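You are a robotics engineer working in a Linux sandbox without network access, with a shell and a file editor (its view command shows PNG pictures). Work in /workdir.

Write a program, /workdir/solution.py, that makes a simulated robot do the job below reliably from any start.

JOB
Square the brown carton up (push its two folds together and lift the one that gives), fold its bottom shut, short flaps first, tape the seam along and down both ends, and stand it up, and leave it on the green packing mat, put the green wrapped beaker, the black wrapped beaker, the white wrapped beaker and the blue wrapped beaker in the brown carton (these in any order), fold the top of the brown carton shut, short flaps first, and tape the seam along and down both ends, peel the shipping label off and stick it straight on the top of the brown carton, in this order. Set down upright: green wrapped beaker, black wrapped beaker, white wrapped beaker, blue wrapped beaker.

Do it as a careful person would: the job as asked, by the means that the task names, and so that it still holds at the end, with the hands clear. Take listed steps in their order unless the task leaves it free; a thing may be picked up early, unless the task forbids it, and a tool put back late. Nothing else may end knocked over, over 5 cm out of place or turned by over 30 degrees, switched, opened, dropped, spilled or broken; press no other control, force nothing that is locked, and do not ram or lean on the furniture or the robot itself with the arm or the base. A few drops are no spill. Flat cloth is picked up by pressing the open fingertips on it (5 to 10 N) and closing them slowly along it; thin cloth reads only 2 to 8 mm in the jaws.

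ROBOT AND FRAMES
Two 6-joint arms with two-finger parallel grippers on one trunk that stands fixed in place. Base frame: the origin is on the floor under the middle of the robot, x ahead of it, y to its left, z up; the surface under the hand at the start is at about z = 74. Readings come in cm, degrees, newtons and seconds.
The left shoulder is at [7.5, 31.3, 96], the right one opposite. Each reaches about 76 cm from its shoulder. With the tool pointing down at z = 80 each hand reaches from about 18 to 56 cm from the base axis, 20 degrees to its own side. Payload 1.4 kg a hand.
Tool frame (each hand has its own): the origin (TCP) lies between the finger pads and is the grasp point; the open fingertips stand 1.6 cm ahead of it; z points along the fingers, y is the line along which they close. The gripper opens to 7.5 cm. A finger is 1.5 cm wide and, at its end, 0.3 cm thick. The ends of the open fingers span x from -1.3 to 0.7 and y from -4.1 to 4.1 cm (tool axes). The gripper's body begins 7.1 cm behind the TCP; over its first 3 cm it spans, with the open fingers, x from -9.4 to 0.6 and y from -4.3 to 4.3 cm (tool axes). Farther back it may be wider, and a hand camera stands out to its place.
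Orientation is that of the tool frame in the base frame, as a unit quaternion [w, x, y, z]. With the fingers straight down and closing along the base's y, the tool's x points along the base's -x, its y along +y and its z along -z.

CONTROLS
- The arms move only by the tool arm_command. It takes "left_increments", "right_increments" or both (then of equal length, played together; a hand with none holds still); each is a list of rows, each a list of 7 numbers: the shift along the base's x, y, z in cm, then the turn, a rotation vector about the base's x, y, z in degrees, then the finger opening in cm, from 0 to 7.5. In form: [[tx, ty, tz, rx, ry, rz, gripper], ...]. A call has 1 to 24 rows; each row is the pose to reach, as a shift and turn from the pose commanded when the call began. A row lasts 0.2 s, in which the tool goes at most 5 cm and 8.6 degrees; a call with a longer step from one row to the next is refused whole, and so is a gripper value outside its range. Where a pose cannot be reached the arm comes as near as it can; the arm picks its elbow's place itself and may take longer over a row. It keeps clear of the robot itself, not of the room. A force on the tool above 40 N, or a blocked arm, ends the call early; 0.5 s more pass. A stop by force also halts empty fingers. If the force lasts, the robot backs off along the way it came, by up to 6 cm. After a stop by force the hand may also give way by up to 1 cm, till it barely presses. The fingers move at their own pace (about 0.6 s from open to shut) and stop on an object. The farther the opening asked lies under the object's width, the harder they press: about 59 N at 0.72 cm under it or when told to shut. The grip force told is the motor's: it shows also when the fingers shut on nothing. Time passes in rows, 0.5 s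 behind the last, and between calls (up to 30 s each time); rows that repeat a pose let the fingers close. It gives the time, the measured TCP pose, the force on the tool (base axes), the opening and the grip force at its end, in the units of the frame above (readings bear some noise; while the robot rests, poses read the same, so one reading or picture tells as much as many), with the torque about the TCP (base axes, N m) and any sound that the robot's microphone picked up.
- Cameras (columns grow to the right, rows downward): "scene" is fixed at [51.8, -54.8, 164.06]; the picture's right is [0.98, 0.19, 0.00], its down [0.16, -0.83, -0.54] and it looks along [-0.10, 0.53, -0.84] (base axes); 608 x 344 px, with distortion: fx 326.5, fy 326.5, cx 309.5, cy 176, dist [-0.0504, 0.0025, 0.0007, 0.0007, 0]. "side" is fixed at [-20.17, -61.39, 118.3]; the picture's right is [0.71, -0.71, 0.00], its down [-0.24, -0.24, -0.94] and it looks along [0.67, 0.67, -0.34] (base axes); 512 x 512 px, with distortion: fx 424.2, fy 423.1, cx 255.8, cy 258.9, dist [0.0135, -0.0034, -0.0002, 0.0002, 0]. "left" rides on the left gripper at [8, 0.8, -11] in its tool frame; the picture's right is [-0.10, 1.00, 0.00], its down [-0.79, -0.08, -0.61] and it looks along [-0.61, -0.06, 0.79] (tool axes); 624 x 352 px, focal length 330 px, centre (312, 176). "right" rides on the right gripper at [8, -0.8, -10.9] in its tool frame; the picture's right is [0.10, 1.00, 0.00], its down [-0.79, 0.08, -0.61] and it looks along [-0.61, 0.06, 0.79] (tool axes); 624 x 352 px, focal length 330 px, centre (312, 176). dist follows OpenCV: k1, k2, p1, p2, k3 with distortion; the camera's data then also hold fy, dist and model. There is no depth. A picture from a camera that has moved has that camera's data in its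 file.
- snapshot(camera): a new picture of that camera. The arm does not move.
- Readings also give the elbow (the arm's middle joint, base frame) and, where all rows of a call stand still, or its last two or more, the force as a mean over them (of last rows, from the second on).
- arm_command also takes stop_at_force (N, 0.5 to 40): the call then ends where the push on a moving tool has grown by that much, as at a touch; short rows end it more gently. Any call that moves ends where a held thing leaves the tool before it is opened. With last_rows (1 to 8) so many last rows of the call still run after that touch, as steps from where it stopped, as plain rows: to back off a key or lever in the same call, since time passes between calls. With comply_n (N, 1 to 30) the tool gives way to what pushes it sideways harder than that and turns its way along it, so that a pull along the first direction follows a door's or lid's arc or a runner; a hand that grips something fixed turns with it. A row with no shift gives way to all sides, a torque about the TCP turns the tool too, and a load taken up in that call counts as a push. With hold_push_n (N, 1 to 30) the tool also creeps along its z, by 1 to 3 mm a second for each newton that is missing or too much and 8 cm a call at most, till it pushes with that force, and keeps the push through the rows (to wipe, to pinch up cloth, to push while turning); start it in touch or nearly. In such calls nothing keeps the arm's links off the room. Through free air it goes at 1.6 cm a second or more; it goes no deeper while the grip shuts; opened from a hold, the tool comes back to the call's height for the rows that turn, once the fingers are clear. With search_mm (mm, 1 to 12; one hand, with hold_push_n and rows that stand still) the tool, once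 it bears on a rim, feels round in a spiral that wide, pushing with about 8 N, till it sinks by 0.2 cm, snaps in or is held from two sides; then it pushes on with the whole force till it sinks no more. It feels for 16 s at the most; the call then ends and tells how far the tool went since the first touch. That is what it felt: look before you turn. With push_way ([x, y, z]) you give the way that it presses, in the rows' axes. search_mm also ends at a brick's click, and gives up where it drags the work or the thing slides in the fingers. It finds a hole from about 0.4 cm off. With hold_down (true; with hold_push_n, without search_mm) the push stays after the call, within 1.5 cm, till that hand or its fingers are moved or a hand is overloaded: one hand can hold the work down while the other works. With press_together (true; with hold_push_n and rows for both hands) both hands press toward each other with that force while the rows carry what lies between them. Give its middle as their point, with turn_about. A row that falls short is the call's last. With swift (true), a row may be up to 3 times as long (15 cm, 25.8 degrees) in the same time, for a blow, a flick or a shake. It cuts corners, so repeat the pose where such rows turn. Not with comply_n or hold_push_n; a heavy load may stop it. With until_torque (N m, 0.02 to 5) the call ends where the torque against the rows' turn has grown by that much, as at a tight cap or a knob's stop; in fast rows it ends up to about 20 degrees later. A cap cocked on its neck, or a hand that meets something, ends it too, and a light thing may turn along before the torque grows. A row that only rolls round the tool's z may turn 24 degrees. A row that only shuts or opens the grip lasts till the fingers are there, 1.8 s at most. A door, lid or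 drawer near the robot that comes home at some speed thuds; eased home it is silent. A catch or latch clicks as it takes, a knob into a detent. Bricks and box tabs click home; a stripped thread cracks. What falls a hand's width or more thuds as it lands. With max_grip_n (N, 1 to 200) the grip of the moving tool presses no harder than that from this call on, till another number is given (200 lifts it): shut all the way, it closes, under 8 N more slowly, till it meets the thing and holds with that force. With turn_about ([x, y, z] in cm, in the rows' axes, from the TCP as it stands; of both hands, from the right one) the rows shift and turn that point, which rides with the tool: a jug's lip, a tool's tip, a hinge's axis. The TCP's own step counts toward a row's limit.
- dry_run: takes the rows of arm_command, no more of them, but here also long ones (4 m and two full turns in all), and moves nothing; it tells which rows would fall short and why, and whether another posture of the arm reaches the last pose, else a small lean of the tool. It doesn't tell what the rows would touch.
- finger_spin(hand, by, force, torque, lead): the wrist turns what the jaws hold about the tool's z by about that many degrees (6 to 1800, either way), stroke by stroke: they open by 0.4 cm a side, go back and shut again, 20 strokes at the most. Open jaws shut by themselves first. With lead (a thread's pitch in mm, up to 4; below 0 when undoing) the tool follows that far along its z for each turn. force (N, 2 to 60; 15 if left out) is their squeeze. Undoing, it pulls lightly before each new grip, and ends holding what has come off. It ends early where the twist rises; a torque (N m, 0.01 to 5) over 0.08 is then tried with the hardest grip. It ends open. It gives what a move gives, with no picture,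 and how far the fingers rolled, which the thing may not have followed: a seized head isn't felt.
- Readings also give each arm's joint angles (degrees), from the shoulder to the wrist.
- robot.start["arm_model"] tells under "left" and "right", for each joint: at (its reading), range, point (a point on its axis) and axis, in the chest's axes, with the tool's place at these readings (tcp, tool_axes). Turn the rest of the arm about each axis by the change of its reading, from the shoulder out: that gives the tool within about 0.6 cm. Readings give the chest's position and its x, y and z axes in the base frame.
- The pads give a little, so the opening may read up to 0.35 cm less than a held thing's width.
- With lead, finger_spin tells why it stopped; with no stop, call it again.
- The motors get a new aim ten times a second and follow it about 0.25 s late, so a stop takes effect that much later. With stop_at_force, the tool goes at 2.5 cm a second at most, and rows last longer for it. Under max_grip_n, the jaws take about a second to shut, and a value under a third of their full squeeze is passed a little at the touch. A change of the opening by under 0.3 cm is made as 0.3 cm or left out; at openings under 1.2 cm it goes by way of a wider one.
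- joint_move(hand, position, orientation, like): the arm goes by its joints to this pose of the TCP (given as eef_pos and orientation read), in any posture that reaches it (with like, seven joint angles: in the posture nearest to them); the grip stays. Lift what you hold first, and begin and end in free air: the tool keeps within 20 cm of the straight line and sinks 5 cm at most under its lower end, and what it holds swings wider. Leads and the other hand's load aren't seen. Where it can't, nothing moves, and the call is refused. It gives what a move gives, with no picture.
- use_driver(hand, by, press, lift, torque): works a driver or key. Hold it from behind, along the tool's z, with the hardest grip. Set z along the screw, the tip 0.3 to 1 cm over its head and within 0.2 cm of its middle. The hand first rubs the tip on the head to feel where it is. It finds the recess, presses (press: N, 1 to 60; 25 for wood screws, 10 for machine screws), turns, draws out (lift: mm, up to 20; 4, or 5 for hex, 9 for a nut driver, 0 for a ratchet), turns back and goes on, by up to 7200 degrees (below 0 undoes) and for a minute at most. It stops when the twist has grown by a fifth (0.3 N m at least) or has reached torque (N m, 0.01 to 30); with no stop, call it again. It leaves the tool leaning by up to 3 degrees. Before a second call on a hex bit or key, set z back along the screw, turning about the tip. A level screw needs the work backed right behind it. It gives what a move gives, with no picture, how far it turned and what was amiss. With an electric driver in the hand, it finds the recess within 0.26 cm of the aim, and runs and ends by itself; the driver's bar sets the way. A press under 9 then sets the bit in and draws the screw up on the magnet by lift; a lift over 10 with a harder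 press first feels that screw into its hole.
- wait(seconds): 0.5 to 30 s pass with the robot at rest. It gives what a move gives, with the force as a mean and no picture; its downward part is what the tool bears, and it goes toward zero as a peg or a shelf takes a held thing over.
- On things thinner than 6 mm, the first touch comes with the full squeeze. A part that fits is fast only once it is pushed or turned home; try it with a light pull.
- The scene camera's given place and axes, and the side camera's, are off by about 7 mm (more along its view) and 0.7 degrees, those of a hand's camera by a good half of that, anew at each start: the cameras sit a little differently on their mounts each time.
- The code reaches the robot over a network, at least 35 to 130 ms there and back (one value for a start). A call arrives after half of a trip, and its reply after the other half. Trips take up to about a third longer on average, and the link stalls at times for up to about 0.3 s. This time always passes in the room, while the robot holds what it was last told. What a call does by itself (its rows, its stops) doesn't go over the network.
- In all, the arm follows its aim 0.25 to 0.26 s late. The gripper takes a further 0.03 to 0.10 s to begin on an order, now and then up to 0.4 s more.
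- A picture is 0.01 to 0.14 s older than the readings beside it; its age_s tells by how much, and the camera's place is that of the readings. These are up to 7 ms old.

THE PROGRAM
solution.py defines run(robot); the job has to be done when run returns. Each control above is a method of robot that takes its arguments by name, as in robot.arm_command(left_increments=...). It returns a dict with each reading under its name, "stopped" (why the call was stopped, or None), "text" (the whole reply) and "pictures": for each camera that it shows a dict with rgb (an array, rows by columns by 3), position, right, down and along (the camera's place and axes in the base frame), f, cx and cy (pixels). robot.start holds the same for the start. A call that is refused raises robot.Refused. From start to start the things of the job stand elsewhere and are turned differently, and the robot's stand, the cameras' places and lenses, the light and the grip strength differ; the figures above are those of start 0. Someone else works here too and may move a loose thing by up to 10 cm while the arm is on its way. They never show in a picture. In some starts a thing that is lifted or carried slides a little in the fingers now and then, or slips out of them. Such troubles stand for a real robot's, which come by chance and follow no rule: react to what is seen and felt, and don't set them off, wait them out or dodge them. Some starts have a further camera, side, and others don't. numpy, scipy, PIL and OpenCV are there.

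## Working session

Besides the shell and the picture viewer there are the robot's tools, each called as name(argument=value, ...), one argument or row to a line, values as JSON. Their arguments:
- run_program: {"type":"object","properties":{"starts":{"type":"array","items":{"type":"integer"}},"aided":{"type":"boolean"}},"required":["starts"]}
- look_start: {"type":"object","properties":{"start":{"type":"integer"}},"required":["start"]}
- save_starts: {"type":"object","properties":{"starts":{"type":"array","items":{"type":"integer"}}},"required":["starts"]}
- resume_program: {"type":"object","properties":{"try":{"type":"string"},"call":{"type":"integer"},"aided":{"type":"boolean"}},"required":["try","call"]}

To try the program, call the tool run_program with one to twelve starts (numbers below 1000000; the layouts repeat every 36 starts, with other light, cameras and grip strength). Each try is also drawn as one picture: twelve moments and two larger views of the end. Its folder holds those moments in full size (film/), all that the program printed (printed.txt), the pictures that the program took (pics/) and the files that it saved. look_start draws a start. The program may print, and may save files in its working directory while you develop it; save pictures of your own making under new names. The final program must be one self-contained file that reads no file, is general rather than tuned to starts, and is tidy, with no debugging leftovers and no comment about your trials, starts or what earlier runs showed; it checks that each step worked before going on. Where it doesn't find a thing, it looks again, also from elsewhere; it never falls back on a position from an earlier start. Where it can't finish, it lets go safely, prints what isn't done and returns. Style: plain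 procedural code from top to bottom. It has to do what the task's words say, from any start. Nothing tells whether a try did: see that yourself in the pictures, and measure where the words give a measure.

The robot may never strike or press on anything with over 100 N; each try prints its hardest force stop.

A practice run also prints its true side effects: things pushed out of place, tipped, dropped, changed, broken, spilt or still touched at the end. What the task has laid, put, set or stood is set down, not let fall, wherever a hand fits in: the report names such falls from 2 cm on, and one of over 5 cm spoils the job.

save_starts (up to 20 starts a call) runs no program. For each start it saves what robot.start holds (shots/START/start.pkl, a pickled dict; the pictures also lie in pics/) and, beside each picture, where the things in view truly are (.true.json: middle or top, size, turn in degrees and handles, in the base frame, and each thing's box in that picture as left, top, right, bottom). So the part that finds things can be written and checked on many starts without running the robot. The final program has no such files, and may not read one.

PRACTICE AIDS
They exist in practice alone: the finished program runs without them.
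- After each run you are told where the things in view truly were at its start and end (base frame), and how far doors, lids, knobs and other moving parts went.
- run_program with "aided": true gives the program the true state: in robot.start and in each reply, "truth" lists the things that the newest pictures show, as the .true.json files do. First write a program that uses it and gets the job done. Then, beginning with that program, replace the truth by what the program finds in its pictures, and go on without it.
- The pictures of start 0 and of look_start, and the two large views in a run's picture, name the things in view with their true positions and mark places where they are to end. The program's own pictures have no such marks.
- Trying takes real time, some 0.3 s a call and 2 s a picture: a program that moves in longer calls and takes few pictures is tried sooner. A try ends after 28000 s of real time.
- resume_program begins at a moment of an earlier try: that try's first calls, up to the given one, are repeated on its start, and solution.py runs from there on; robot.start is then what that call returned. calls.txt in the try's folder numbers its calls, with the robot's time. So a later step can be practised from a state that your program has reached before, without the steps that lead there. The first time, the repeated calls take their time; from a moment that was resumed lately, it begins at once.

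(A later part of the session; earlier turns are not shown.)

View /workdir/tmp/m.png

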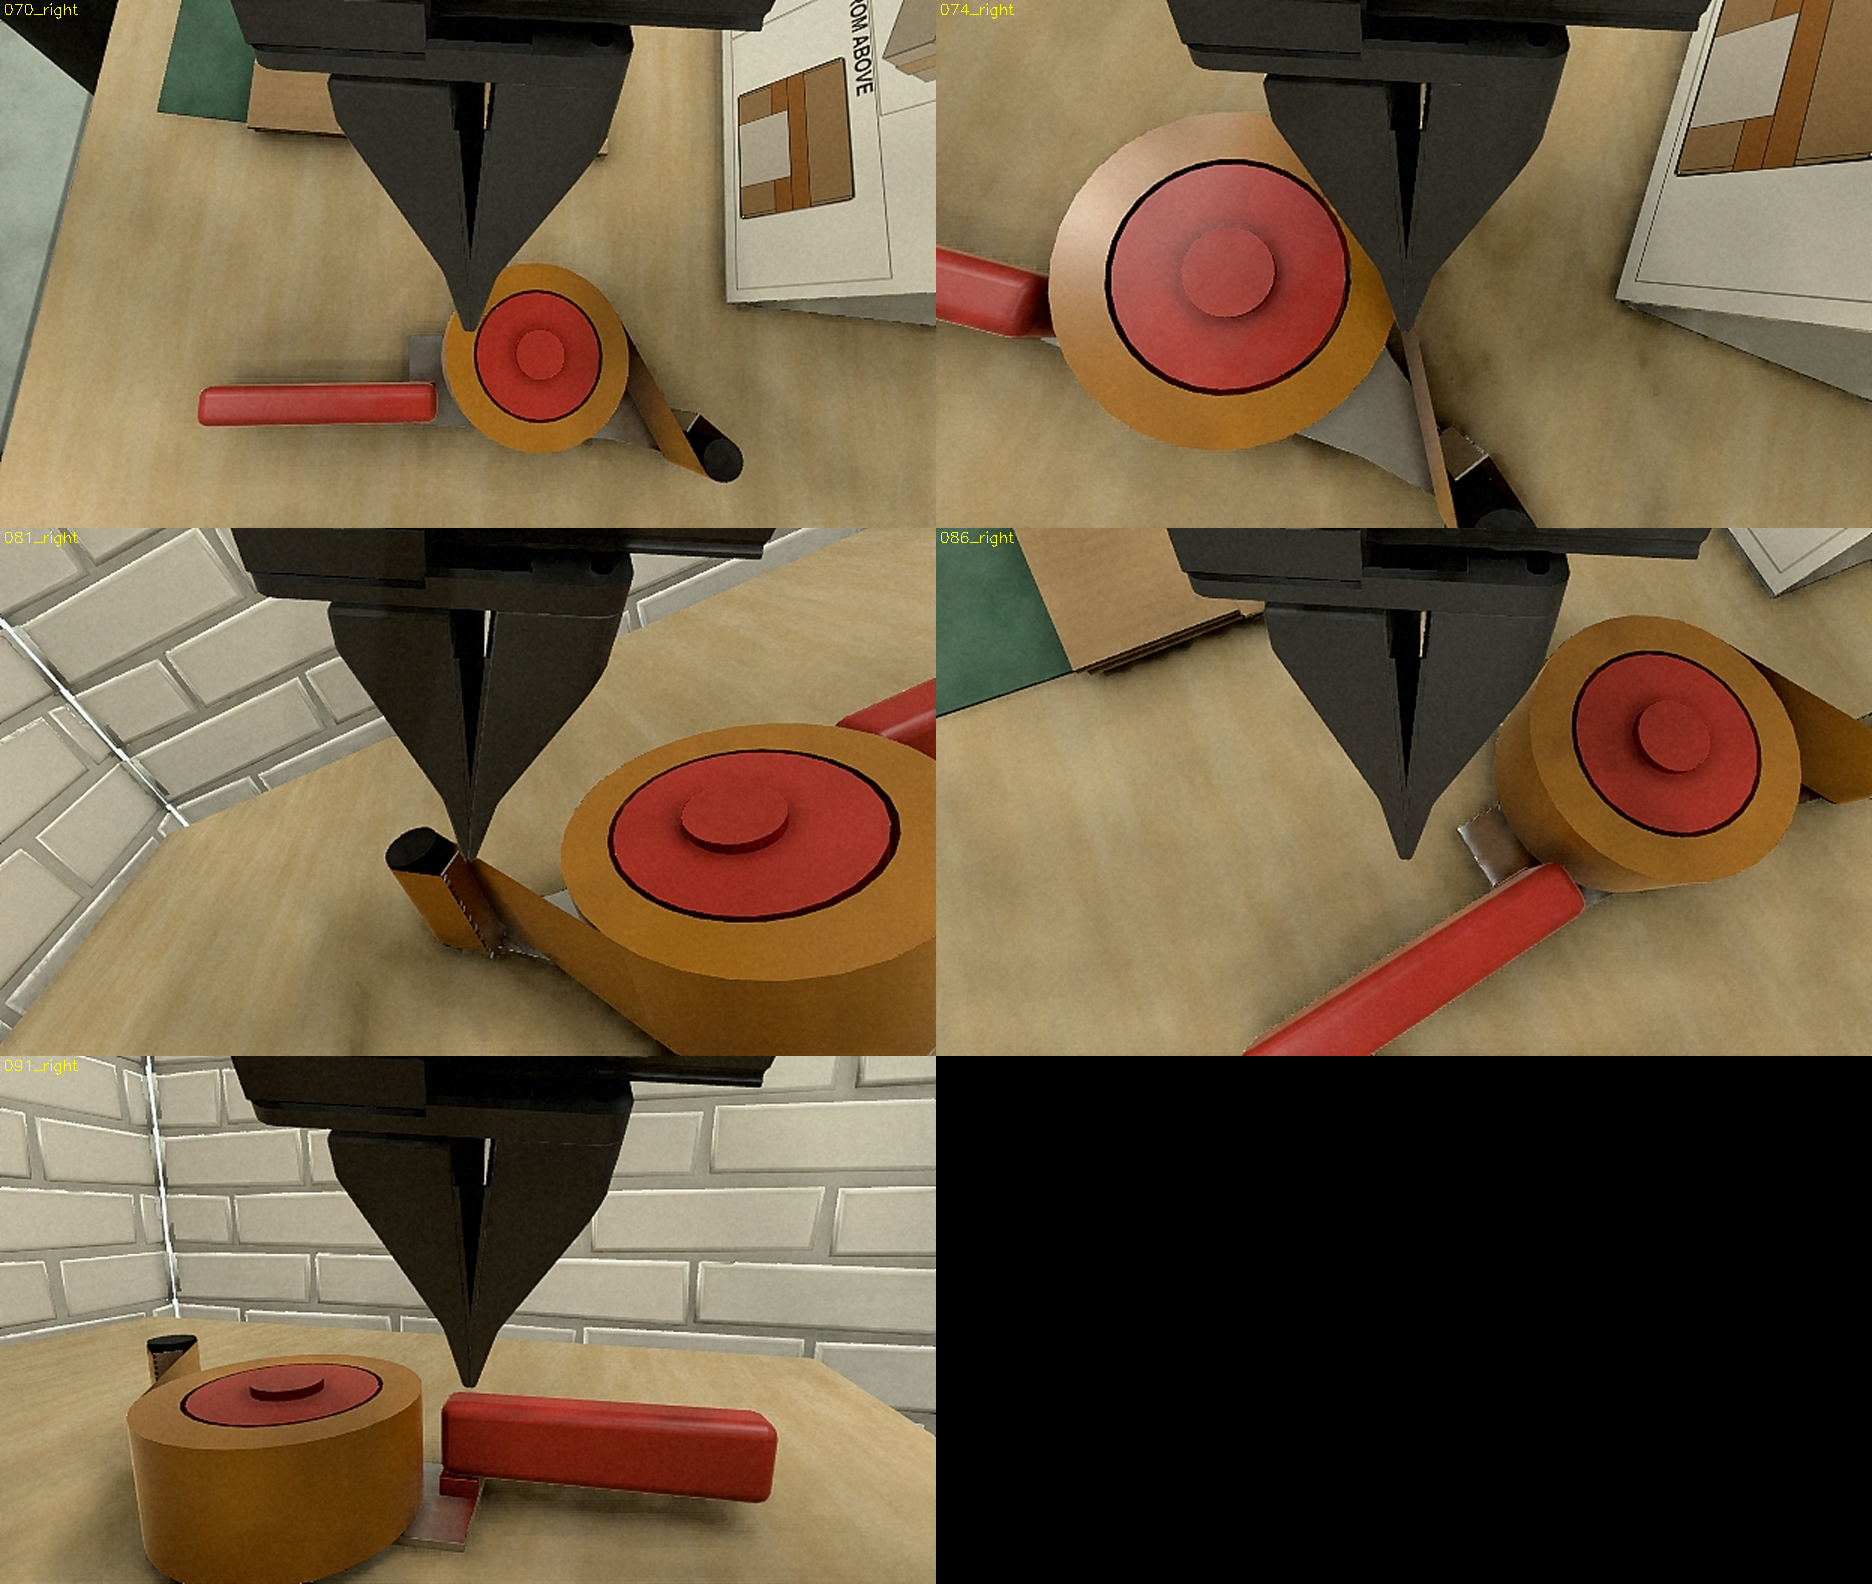

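```bash
cd /workdir && ls -la . src exp && cat mk.py fake.py
```

```text
.:
total 100
drwxr-xr-x 10 agent agent  4096 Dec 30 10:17 .
drwxr-xr-x 22 root  root   4096 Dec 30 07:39 ..
drwxr-xr-x  2 agent agent  4096 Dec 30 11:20 __pycache__
-rw-r--r--  1 agent agent   752 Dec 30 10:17 crop.py
drwxr-xr-x  2 agent agent  4096 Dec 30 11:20 exp
-rw-r--r--  1 agent agent  1338 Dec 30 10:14 fake.py
-rwxr-xr-x  1 agent agent    62 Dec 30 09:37 last.sh
-rw-r--r--  1 agent agent   643 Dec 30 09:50 mk.py
-rwxr-xr-x  1 agent agent    80 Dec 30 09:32 mk.sh
-rw-r--r--  1 agent agent   709 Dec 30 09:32 mont.py
drwxr-xr-x  2 agent agent  4096 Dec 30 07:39 pics
drwxr-xr-x 22 agent agent  4096 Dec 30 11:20 runs
drwxr-xr-x 38 agent agent  4096 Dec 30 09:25 shots
-rw-r--r--  1 agent agent 30821 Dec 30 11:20 solution.py
drwxr-xr-x  2 agent agent  4096 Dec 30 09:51 src
drwxr-xr-x  3 agent agent  4096 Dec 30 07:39 start0
drwxr-xr-x  2 agent agent  4096 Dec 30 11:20 tmp

exp:
total 44
drwxr-xr-x  2 agent agent 4096 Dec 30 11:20 .
drwxr-xr-x 10 agent agent 4096 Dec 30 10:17 ..
-rw-r--r--  1 agent agent 4545 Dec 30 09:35 base0.py
-rw-r--r--  1 agent agent 3246 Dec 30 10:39 dev.py
-rw-r--r--  1 agent agent  726 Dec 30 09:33 e1.py
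-rw-r--r--  1 agent agent 1324 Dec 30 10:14 e2.py
-rw-r--r--  1 agent agent 1192 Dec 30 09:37 e3.py
-rw-r--r--  1 agent agent 2236 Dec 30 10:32 e4.py
-rw-r--r--  1 agent agent 2100 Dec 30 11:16 e5.py
-rw-r--r--  1 agent agent  952 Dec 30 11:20 e6.py

src:
total 48
drwxr-xr-x  2 agent agent 4096 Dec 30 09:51 .
drwxr-xr-x 10 agent agent 4096 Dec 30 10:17 ..
-rw-r--r--  1 agent agent   25 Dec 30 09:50 ORDER
-rw-r--r--  1 agent agent 8929 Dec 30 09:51 calib.py
-rw-r--r--  1 agent agent  301 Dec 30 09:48 const.py
-rw-r--r--  1 agent agent 3149 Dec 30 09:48 kin.py
-rw-r--r--  1 agent agent 6089 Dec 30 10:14 move.py
-rw-r--r--  1 agent agent 4370 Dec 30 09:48 see.py
import sys,base64,zlib,pickle,glob,py_compile
# mk.py exp_file [run_dir tag]
mods=open('/workdir/src/ORDER').read().split()
src=''.join(open(f'/workdir/src/{m}.py').read() for m in mods)
state=''
if len(sys.argv)>2:
    d=glob.glob(f'/workdir/runs/{sys.argv[2]}*')[0]
    raw=open(f'{d}/state_{sys.argv[3]}.pkl','rb').read()
    state=base64.b64encode(zlib.compress(raw)).decode();print('resume',d.split('/')[-1],'call',pickle.loads(raw)['calls'])
src+=f'\nSTATE = "{state}"\n'+open('/workdir/exp/dev.py').read()+'\n'+open(sys.argv[1]).read()
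open('/workdir/solution.py','w').write(src);py_compile.compile('/workdir/solution.py',doraise=True)
# runs solution.py against a robot that just follows the rows (checks reach and crashes only)
import sys,pickle,glob,os,numpy as np
os.chdir('/workdir/tmp')
G={};exec(compile(open('/workdir/solution.py').read(),'solution.py','exec'),G)
import base64,zlib
S0=pickle.loads(zlib.decompress(base64.b64decode(G['STATE'])))
shot=pickle.load(open('/workdir/shots/1/start.pkl','rb'))
class Fake:
    Refused=Exception
    def __init__(s):
        s.now=dict(S0['now']);s.now['text']='time';s.now['pictures']=shot['pictures'];s.now['stopped']=None
        s.q={h:S0['aim'][h].copy() for h in G['SIDE']};s.start=dict(s.now);s.low={}
    def arm_command(s,**kw):
        for h in G['SIDE']:
            rows=kw.get(h+'_increments')
            if not rows: continue
            p0,R0=G['forward'](h,s.q[h])[:2]
            r=rows[-1];p=p0+r[:3];R=G['from_rotvec'](r[3:6])@R0
            s.q[h],room=G['inverse'](h,p,R)
            if room<1.5: print('   LOW ROOM',h,round(room),s.q[h].round())
            s.now=dict(s.now);s.now[h+'_joint angles']=list(np.insert(s.q[h],2,0));s.now[h+'_eef_pos']=list(p);s.now[h+'_orientation']=G['to_quat'](R);s.now[h+'_width']=r[6]
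        return s.now
    def snapshot(s,camera): return s.now
    def wait(s,seconds): return s.now
G['st']=G['rep']=G['quiet']=lambda *a,**k:None
G['run'](Fake());print('fake ok')
```

```bash
cd /workdir && cat src/kin.py src/const.py src/move.py src/see.py
```

```text
import numpy as np
import cv2
from scipy.spatial.transform import Rotation as Rot
from scipy.optimize import least_squares

np.set_printoptions(precision=2, suppress=True, linewidth=170)
EX, EY, EZ = np.eye(3)
SIDE = {"left": 1.0, "right": -1.0}
LIMITS = np.array([[-148, 173], [-88, 118], [2, 175], [-88, 88], [2, 178], [-118, 118]], float)


def vec(*a):
    return np.array(a, float)


def unit(v):
    return np.asarray(v, float) / np.linalg.norm(v)


def rot(axis, deg):
    return from_rotvec(unit(axis) * deg)


def rotvec(R):
    return np.degrees(Rot.from_matrix(R).as_rotvec())


def from_rotvec(v):
    return cv2.Rodrigues(np.radians(np.asarray(v, float)))[0]


def from_quat(q):
    return Rot.from_quat([q[1], q[2], q[3], q[0]]).as_matrix()


def to_quat(R):
    q = Rot.from_matrix(R).as_quat()
    return [float(q[3]), float(q[0]), float(q[1]), float(q[2])]


def frame(z, x):
    """Tool axes with the fingers along z and the camera's side as near to x as can be."""
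    z = unit(z)
    x = unit(np.asarray(x, float) - z * np.dot(x, z))
    return np.column_stack([x, np.cross(z, x), z])


def wrap(deg):
    return (deg + 180.0) % 360.0 - 180.0


def forward(hand, q):
    """TCP, tool axes, and the points and axes of the six joints, at joint angles q."""
    s = SIDE[hand]
    pts = np.array([[6, 30 * s, 91.9], [8, 30 * s, 96], [8, 30 * s, 122.4], [2, 30 * s, 146.9], [2, 30 * s, 154.3], [2, 30 * s, 154.3]])
    axes = np.array([[0, 0, -s], [0, 1, 0], [0, 1, 0], [0, 1, 0], [-s, 0, 0], [0, 1, 0]], float)
    R, t = np.eye(3), np.zeros(3)
    P, A = [], []
    for p, a, angle in zip(pts, axes, q):
        P.append(R @ p + t)
        A.append(R @ a)
        turn = from_rotvec(a * angle)
        t = t + R @ (p - turn @ p)
        R = R @ turn
    tool = np.array([[1, 0, 0], [0, 0, -s], [0, s, 0]], float)
    return R @ vec(6.4, 13.37 * s, 154.3) + t, R @ tool, np.array(P), np.array(A)


def inverse(hand, p, R):
    """Joint angles that reach a pose, and the degrees left to the nearest joint limit (below 0: out of reach)."""
    s = SIDE[hand]
    w = p - 4.4 * R[:, 0] - 16.63 * R[:, 2] - vec(6, 30 * s, 96)
    az = np.arctan2(w[1], w[0])
    out, normal = vec(np.cos(az), np.sin(az), 0), vec(-np.sin(az), np.cos(az), 0)
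    z = R[:, 2]
    q5 = np.degrees(np.arccos(np.clip(-s * np.dot(z, normal), -1, 1)))
    pitch = np.arctan2(np.dot(z, out), z[2])
    a, b = np.dot(w, out) - 2 - 7.4 * np.sin(pitch), w[2] - 7.4 * np.cos(pitch)
    upper, fore, kink = 26.4, np.hypot(6, 24.5), np.arctan2(6, 24.5)
    c = (a * a + b * b - upper ** 2 - fore ** 2) / (2 * upper * fore)
    bend = np.arccos(np.clip(c, -1, 1))
    q2 = np.arctan2(a, b) - np.arctan2(fore * np.sin(bend), upper + fore * np.cos(bend))
    q3 = bend + kink
    q4 = wrap(np.degrees(pitch - q2 - q3))
    x0 = out * np.cos(pitch) - EZ * np.sin(pitch)
    q6 = -s * np.degrees(np.arctan2(np.dot(np.cross(x0, R[:, 0]), z), np.dot(x0, R[:, 0])))
    q = vec(-s * np.degrees(az), np.degrees(q2), np.degrees(q3), q4, q5, q6)
    room = min(np.min(q - LIMITS[:, 0]), np.min(LIMITS[:, 1] - q), np.degrees(bend) - 12 - 100 * max(0.0, c - 1))
    return q, room


# ---------------------------------------------------------------- sizes of the things (cm)

TABLE_Z = 74.0
MAT_Z = 74.2
MAT_HALF = vec(15.0, 21.5, 0)
FINGER = [(0.7, 0, 1.6), (0.7, 0.35, 1.6), (-1.3, 0, 1.6), (-1.3, 0.35, 1.6), (1.2, 0, -6.5), (1.2, 2.8, -6.5), (-8.5, 0, -6.5), (-8.5, 1.0, -6.5)]


# ---------------------------------------------------------------- moving the arms

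S = {}
LINK_MASS = (1.47, 0.98, 0.47, 0.4, 0.7)
FLEX = vec(0, 0.05, 0.04, 0.25, 0.1, 0)
PLAY = vec(0, 0, 0, 0.07, 0.18, 0)


class Failed(Exception):
    """A step that could not be done."""


def begin(robot):
    S["robot"], S["now"] = robot, robot.start
    S["offset"] = {h: np.zeros(6) for h in SIDE}
    S["shift"] = {h: np.zeros(3) for h in SIDE}
    S["mount"] = {h: np.zeros(6) for h in SIDE}
    S["aim"] = {h: joints(h) for h in SIDE}
    S["grip"] = {h: 7.5 for h in SIDE}


def joints(hand):
    return np.delete(np.array(S["now"][hand + "_joint angles"], float), 2)


def width(hand):
    return float(S["now"][hand + "_width"])


def sag(hand, q):
    """How far the gears give under the arm's weight, in degrees, beyond what the motors read."""
    p, R, P, A = forward(hand, q)
    at = np.array([(P[1] + P[2]) / 2, (P[2] + P[3]) / 2, (P[3] + P[4]) / 2, P[4] + 2 * R[:, 2], P[4] + 8 * R[:, 2]])
    torque = np.zeros(6)
    for j in range(1, 6):
        arm = (np.array(LINK_MASS)[j - 1:, None] * (at[j - 1:] - P[j])).sum(0) / 100
        torque[j] = 9.81 * (A[j][1] * arm[0] - A[j][0] * arm[1])
    return FLEX * torque + PLAY * np.tanh(torque / 0.1)


def true_pose(hand, q):
    p, R = forward(hand, q + S["offset"][hand] + sag(hand, q))[:2]
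    return p + S["shift"][hand], R


def pose(hand):
    """Where the tool is."""
    return true_pose(hand, joints(hand))


def aim(hand):
    """Where the tool was last told to be."""
    return true_pose(hand, S["aim"][hand])


def solve(hand, p, R):
    """Motor angles for a true pose, and the room left to the joints' ends."""
    q, room = inverse(hand, p - S["shift"][hand], R)
    q = q - S["offset"][hand]
    q = q - sag(hand, q)
    return q, min(room, np.min(q - LIMITS[:, 0]), np.min(LIMITS[:, 1] - q))


def play(tracks, grips=None, **options):
    """Runs lists of joint angles, one a row, on one arm or both. Returns False if a call was stopped."""
    count = max(len(t) for t in tracks.values())
    S["grip"].update(grips or {})
    knots = {h: [S["aim"][h]] + list(t) + [t[-1]] * (count - len(t)) for h, t in tracks.items()}
    rows = {h: [] for h in tracks}
    for k in range(count):
        parts = 1
        while any(too_long(h, np.linspace(knots[h][k], knots[h][k + 1], parts + 1)) for h in tracks):
            parts += 1
        for h in tracks:
            rows[h] += list(np.linspace(knots[h][k], knots[h][k + 1], parts + 1)[1:])
    for first in range(0, len(rows[next(iter(rows))]), 24):
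        args = {}
        for h in rows:
            p0, R0 = forward(h, S["aim"][h])[:2]
            steps = [forward(h, q)[:2] for q in rows[h][first:first + 24]]
            args[h + "_increments"] = [[float(v) for v in (*(p - p0), *rotvec(R @ R0.T), S["grip"][h])] for p, R in steps]
        S["now"] = S["robot"].arm_command(**args, **options)
        for h in rows:
            S["aim"][h] = joints(h) if S["now"]["stopped"] else rows[h][first:first + 24][-1]
        if S["now"]["stopped"]:
            print("stopped:", S["now"]["stopped"])
            return False
    return True


def too_long(hand, track):
    poses = [forward(hand, q)[:2] for q in track]
    return any(np.linalg.norm(b[0] - a[0]) > 4.5 or np.linalg.norm(rotvec(b[1] @ a[1].T)) > 8.0 for a, b in zip(poses, poses[1:]))


def between(a, b, t):
    return a[0] + (b[0] - a[0]) * t, from_rotvec(rotvec(b[1] @ a[1].T) * t) @ a[1]


def track(hand, poses):
    """Joint angles along a list of poses; a pose a little out of reach is met as nearly as the joints allow."""
    out = []
    for p, R in poses:
        q, room = solve(hand, p, R)
        if room < -10:
            raise Failed("a pose is out of the %s arm's reach" % hand)
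        q = np.clip(q, LIMITS[:, 0] + 0.5, LIMITS[:, 1] - 0.5)
        q[2] = max(q[2], 24.0)
        out.append(q)
    return out


def move(step=3.0, turn=7.0, grips=None, rest=0, options=None, **goals):
    """Moves one tool or both on straight lines, at so many cm and degrees a row."""
    starts = {h: aim(h) for h in goals}
    count = 1
    for h, (p, R) in goals.items():
        count = max(count, np.linalg.norm(p - starts[h][0]) / step, np.linalg.norm(rotvec(R @ starts[h][1].T)) / turn)
    ts = np.append(np.linspace(0, 1, int(np.ceil(count)) + 1)[1:], np.ones(rest))
    return play({h: track(h, [between(starts[h], goals[h], t) for t in ts]) for h in goals}, grips, **(options or {}))


def go(hand, p, R=None, grip=None, **how):
    R = aim(hand)[1] if R is None else R
    return move(grips=None if grip is None else {hand: grip}, **{hand: (np.asarray(p, float), R)}, **how)


def shift_by(hand, d, **how):
    return go(hand, aim(hand)[0] + d, **how)


def swing(hand, p, R, grip=None):
    """Goes to a pose by the joints, through free air."""
    return play({hand: track(hand, [(p, R)])}, None if grip is None else {hand: grip})


def settle(hand, p, R, tries=2):
    """Takes out what friction and load leave between the tool and its goal."""
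    goal = solve(hand, p, R)[0]
    for _ in range(tries):
        now = pose(hand)
        if np.linalg.norm(now[0] - p) < 0.15 and np.linalg.norm(rotvec(now[1] @ R.T)) < 0.8:
            return
        q = S["aim"][hand] + np.clip(goal - joints(hand), -5, 5)
        play({hand: [np.clip(q, LIMITS[:, 0] + 0.5, LIMITS[:, 1] - 0.5)]})


def set_grip(hand, opening, **options):
    return play({hand: [S["aim"][hand]] * 2}, {hand: opening}, **options)


def pause(seconds):
    S["now"] = S["robot"].wait(seconds=seconds)


def leaning(toward, deg, camera_side):
    """Tool axes with the fingers pointing down and leaning so many degrees toward a level direction."""
    return frame(-EZ * np.cos(np.radians(deg)) + unit(toward) * np.sin(np.radians(deg)), camera_side)


def hand_axes(heading, forward_lean=0.0, side_lean=0.0):
    """Tool axes: fingers down with the camera behind them, leant to the left and forward, then turned to a heading."""
    return rot(EZ, heading) @ rot(EY, -forward_lean) @ rot(EX, side_lean) @ frame(-EZ, -EX)


# ---------------------------------------------------------------- pictures

def as_view(camera, pic):
    """A picture with its camera; a hand camera's place follows from the joints and the calibration."""
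    view = {"name": camera, "rgb": pic["rgb"], "f": vec(pic["f"], pic.get("fy", pic["f"])), "mid": vec(pic["cx"] - 0.5, pic["cy"] - 0.5),
            "dist": np.array(pic.get("dist", np.zeros(5)), float), "at": np.array(pic["position"], float),
            "axes": np.column_stack([pic["right"], pic["down"], pic["along"]])}
    view["soft"] = cv2.GaussianBlur(pic["rgb"].astype(np.float32), (0, 0), 0.8)
    if camera in SIDE:
        p, R = np.array(S["now"][camera + "_eef_pos"]), from_quat(S["now"][camera + "_orientation"])
        view["on_tool"] = (R.T @ (view["at"] - p), R.T @ view["axes"])
        view["q"] = joints(camera) + sag(camera, joints(camera))
        view["width"] = width(camera)
        place_view(view, S["offset"][camera], S["shift"][camera], S["mount"][camera])
    elif camera in S.get("fixed", {}):
        view["at"], view["axes"] = S["fixed"][camera]
    return view


def place_view(view, offset, shift, mount):
    p, R = forward(view["name"], view["q"] + offset)[:2]
    view["tool"] = (p + shift, R)
    view["at"] = p + shift + R @ (view["on_tool"][0] + mount[:3])
    view["axes"] = R @ from_rotvec(mount[3:]) @ view["on_tool"][1]


def look(camera):
    reply = S["robot"].snapshot(camera=camera)
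    return as_view(camera, reply["pictures"][camera])


def project(view, points):
    """Pixels of points; those behind the camera land far outside the picture."""
    local = (np.asarray(points, float) - view["at"]) @ view["axes"]
    xy = local[..., :2] / np.maximum(local[..., 2:], 0.01)
    if view["dist"].any():
        k1, k2, p1, p2, _ = view["dist"]
        x, y = xy[..., 0], xy[..., 1]
        r2 = np.minimum(x * x + y * y, 2.5)
        gain = 1 + k1 * r2 + k2 * r2 * r2
        xy = np.stack([x * gain + 2 * p1 * x * y + p2 * (r2 + 2 * x * x), y * gain + p1 * (r2 + 2 * y * y) + 2 * p2 * x * y], -1)
    return xy * view["f"] + view["mid"]


def local_rays(view, pixels):
    xy = (np.asarray(pixels, float).reshape(-1, 2) - view["mid"]) / view["f"]
    if view["dist"].any() and len(xy):
        xy = cv2.undistortPoints(xy[:, None], np.eye(3), view["dist"])[:, 0]
    return np.column_stack([xy, np.ones(len(xy))])


def on_plane(view, pixels, z):
    rays = local_rays(view, pixels) @ view["axes"].T
    return view["at"] + rays * ((z - view["at"][2]) / np.minimum(rays[:, 2], -1e-3))[:, None]


def inside(view, pixels, margin=2):
    rows, cols = view["rgb"].shape[:2]
    return (pixels[..., 0] >= margin) & (pixels[..., 1] >= margin) & (pixels[..., 0] < cols - 1 - margin) & (pixels[..., 1] < rows - 1 - margin)


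def sample(image, pixels):
    """Values of an image at pixels of any shape."""
    flat = np.clip(pixels.reshape(-1, 2), -10, 5000).astype(np.float32)
    count = len(flat)
    flat = np.vstack([flat, np.zeros((-count % 1024 + 1024, 2), np.float32)]).reshape(-1, 1024, 2)
    out = cv2.remap(image, flat[..., 0], flat[..., 1], cv2.INTER_LINEAR, borderMode=cv2.BORDER_REPLICATE)
    return out.reshape(-1, *image.shape[2:])[:count].reshape(*pixels.shape[:-1], *image.shape[2:])


def gripper_mask(view):
    """The part of a hand camera's picture that its own gripper covers."""
    if "mask" not in view:
        mask = np.zeros(view["rgb"].shape[:2], np.uint8)
        if view["name"] in SIDE:
            p, R = view["tool"]
            half = view["width"] / 2
            parts = [[(x, s * (half + y), z) for x, y, z in FINGER] for s in (-1, 1)]
            parts.append([(x, y, -6.3) for x in (-9.5, 1.2) for y in (-6.5, 6.5)] + [(1.2, y, -7.5) for y in (-6.5, 6.5)])
            for part in parts:
                hull = cv2.convexHull(np.clip(project(view, p + np.array(part) @ R.T), -2000, 2000).astype(np.int32))
                cv2.fillConvexPoly(mask, hull, 1)
            mask = cv2.dilate(mask, np.ones((7, 7), np.uint8))
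        view["mask"] = mask
    return view["mask"]


def view_pose(camera_at, target, camera_side):
    """A tool pose that puts the hand camera at a place, with the target in the clear part of its picture."""
    R = frame(np.asarray(target, float) - camera_at, camera_side) @ rot(EY, 26)
    return np.asarray(camera_at, float) - R @ vec(8, 0, -11), R
```

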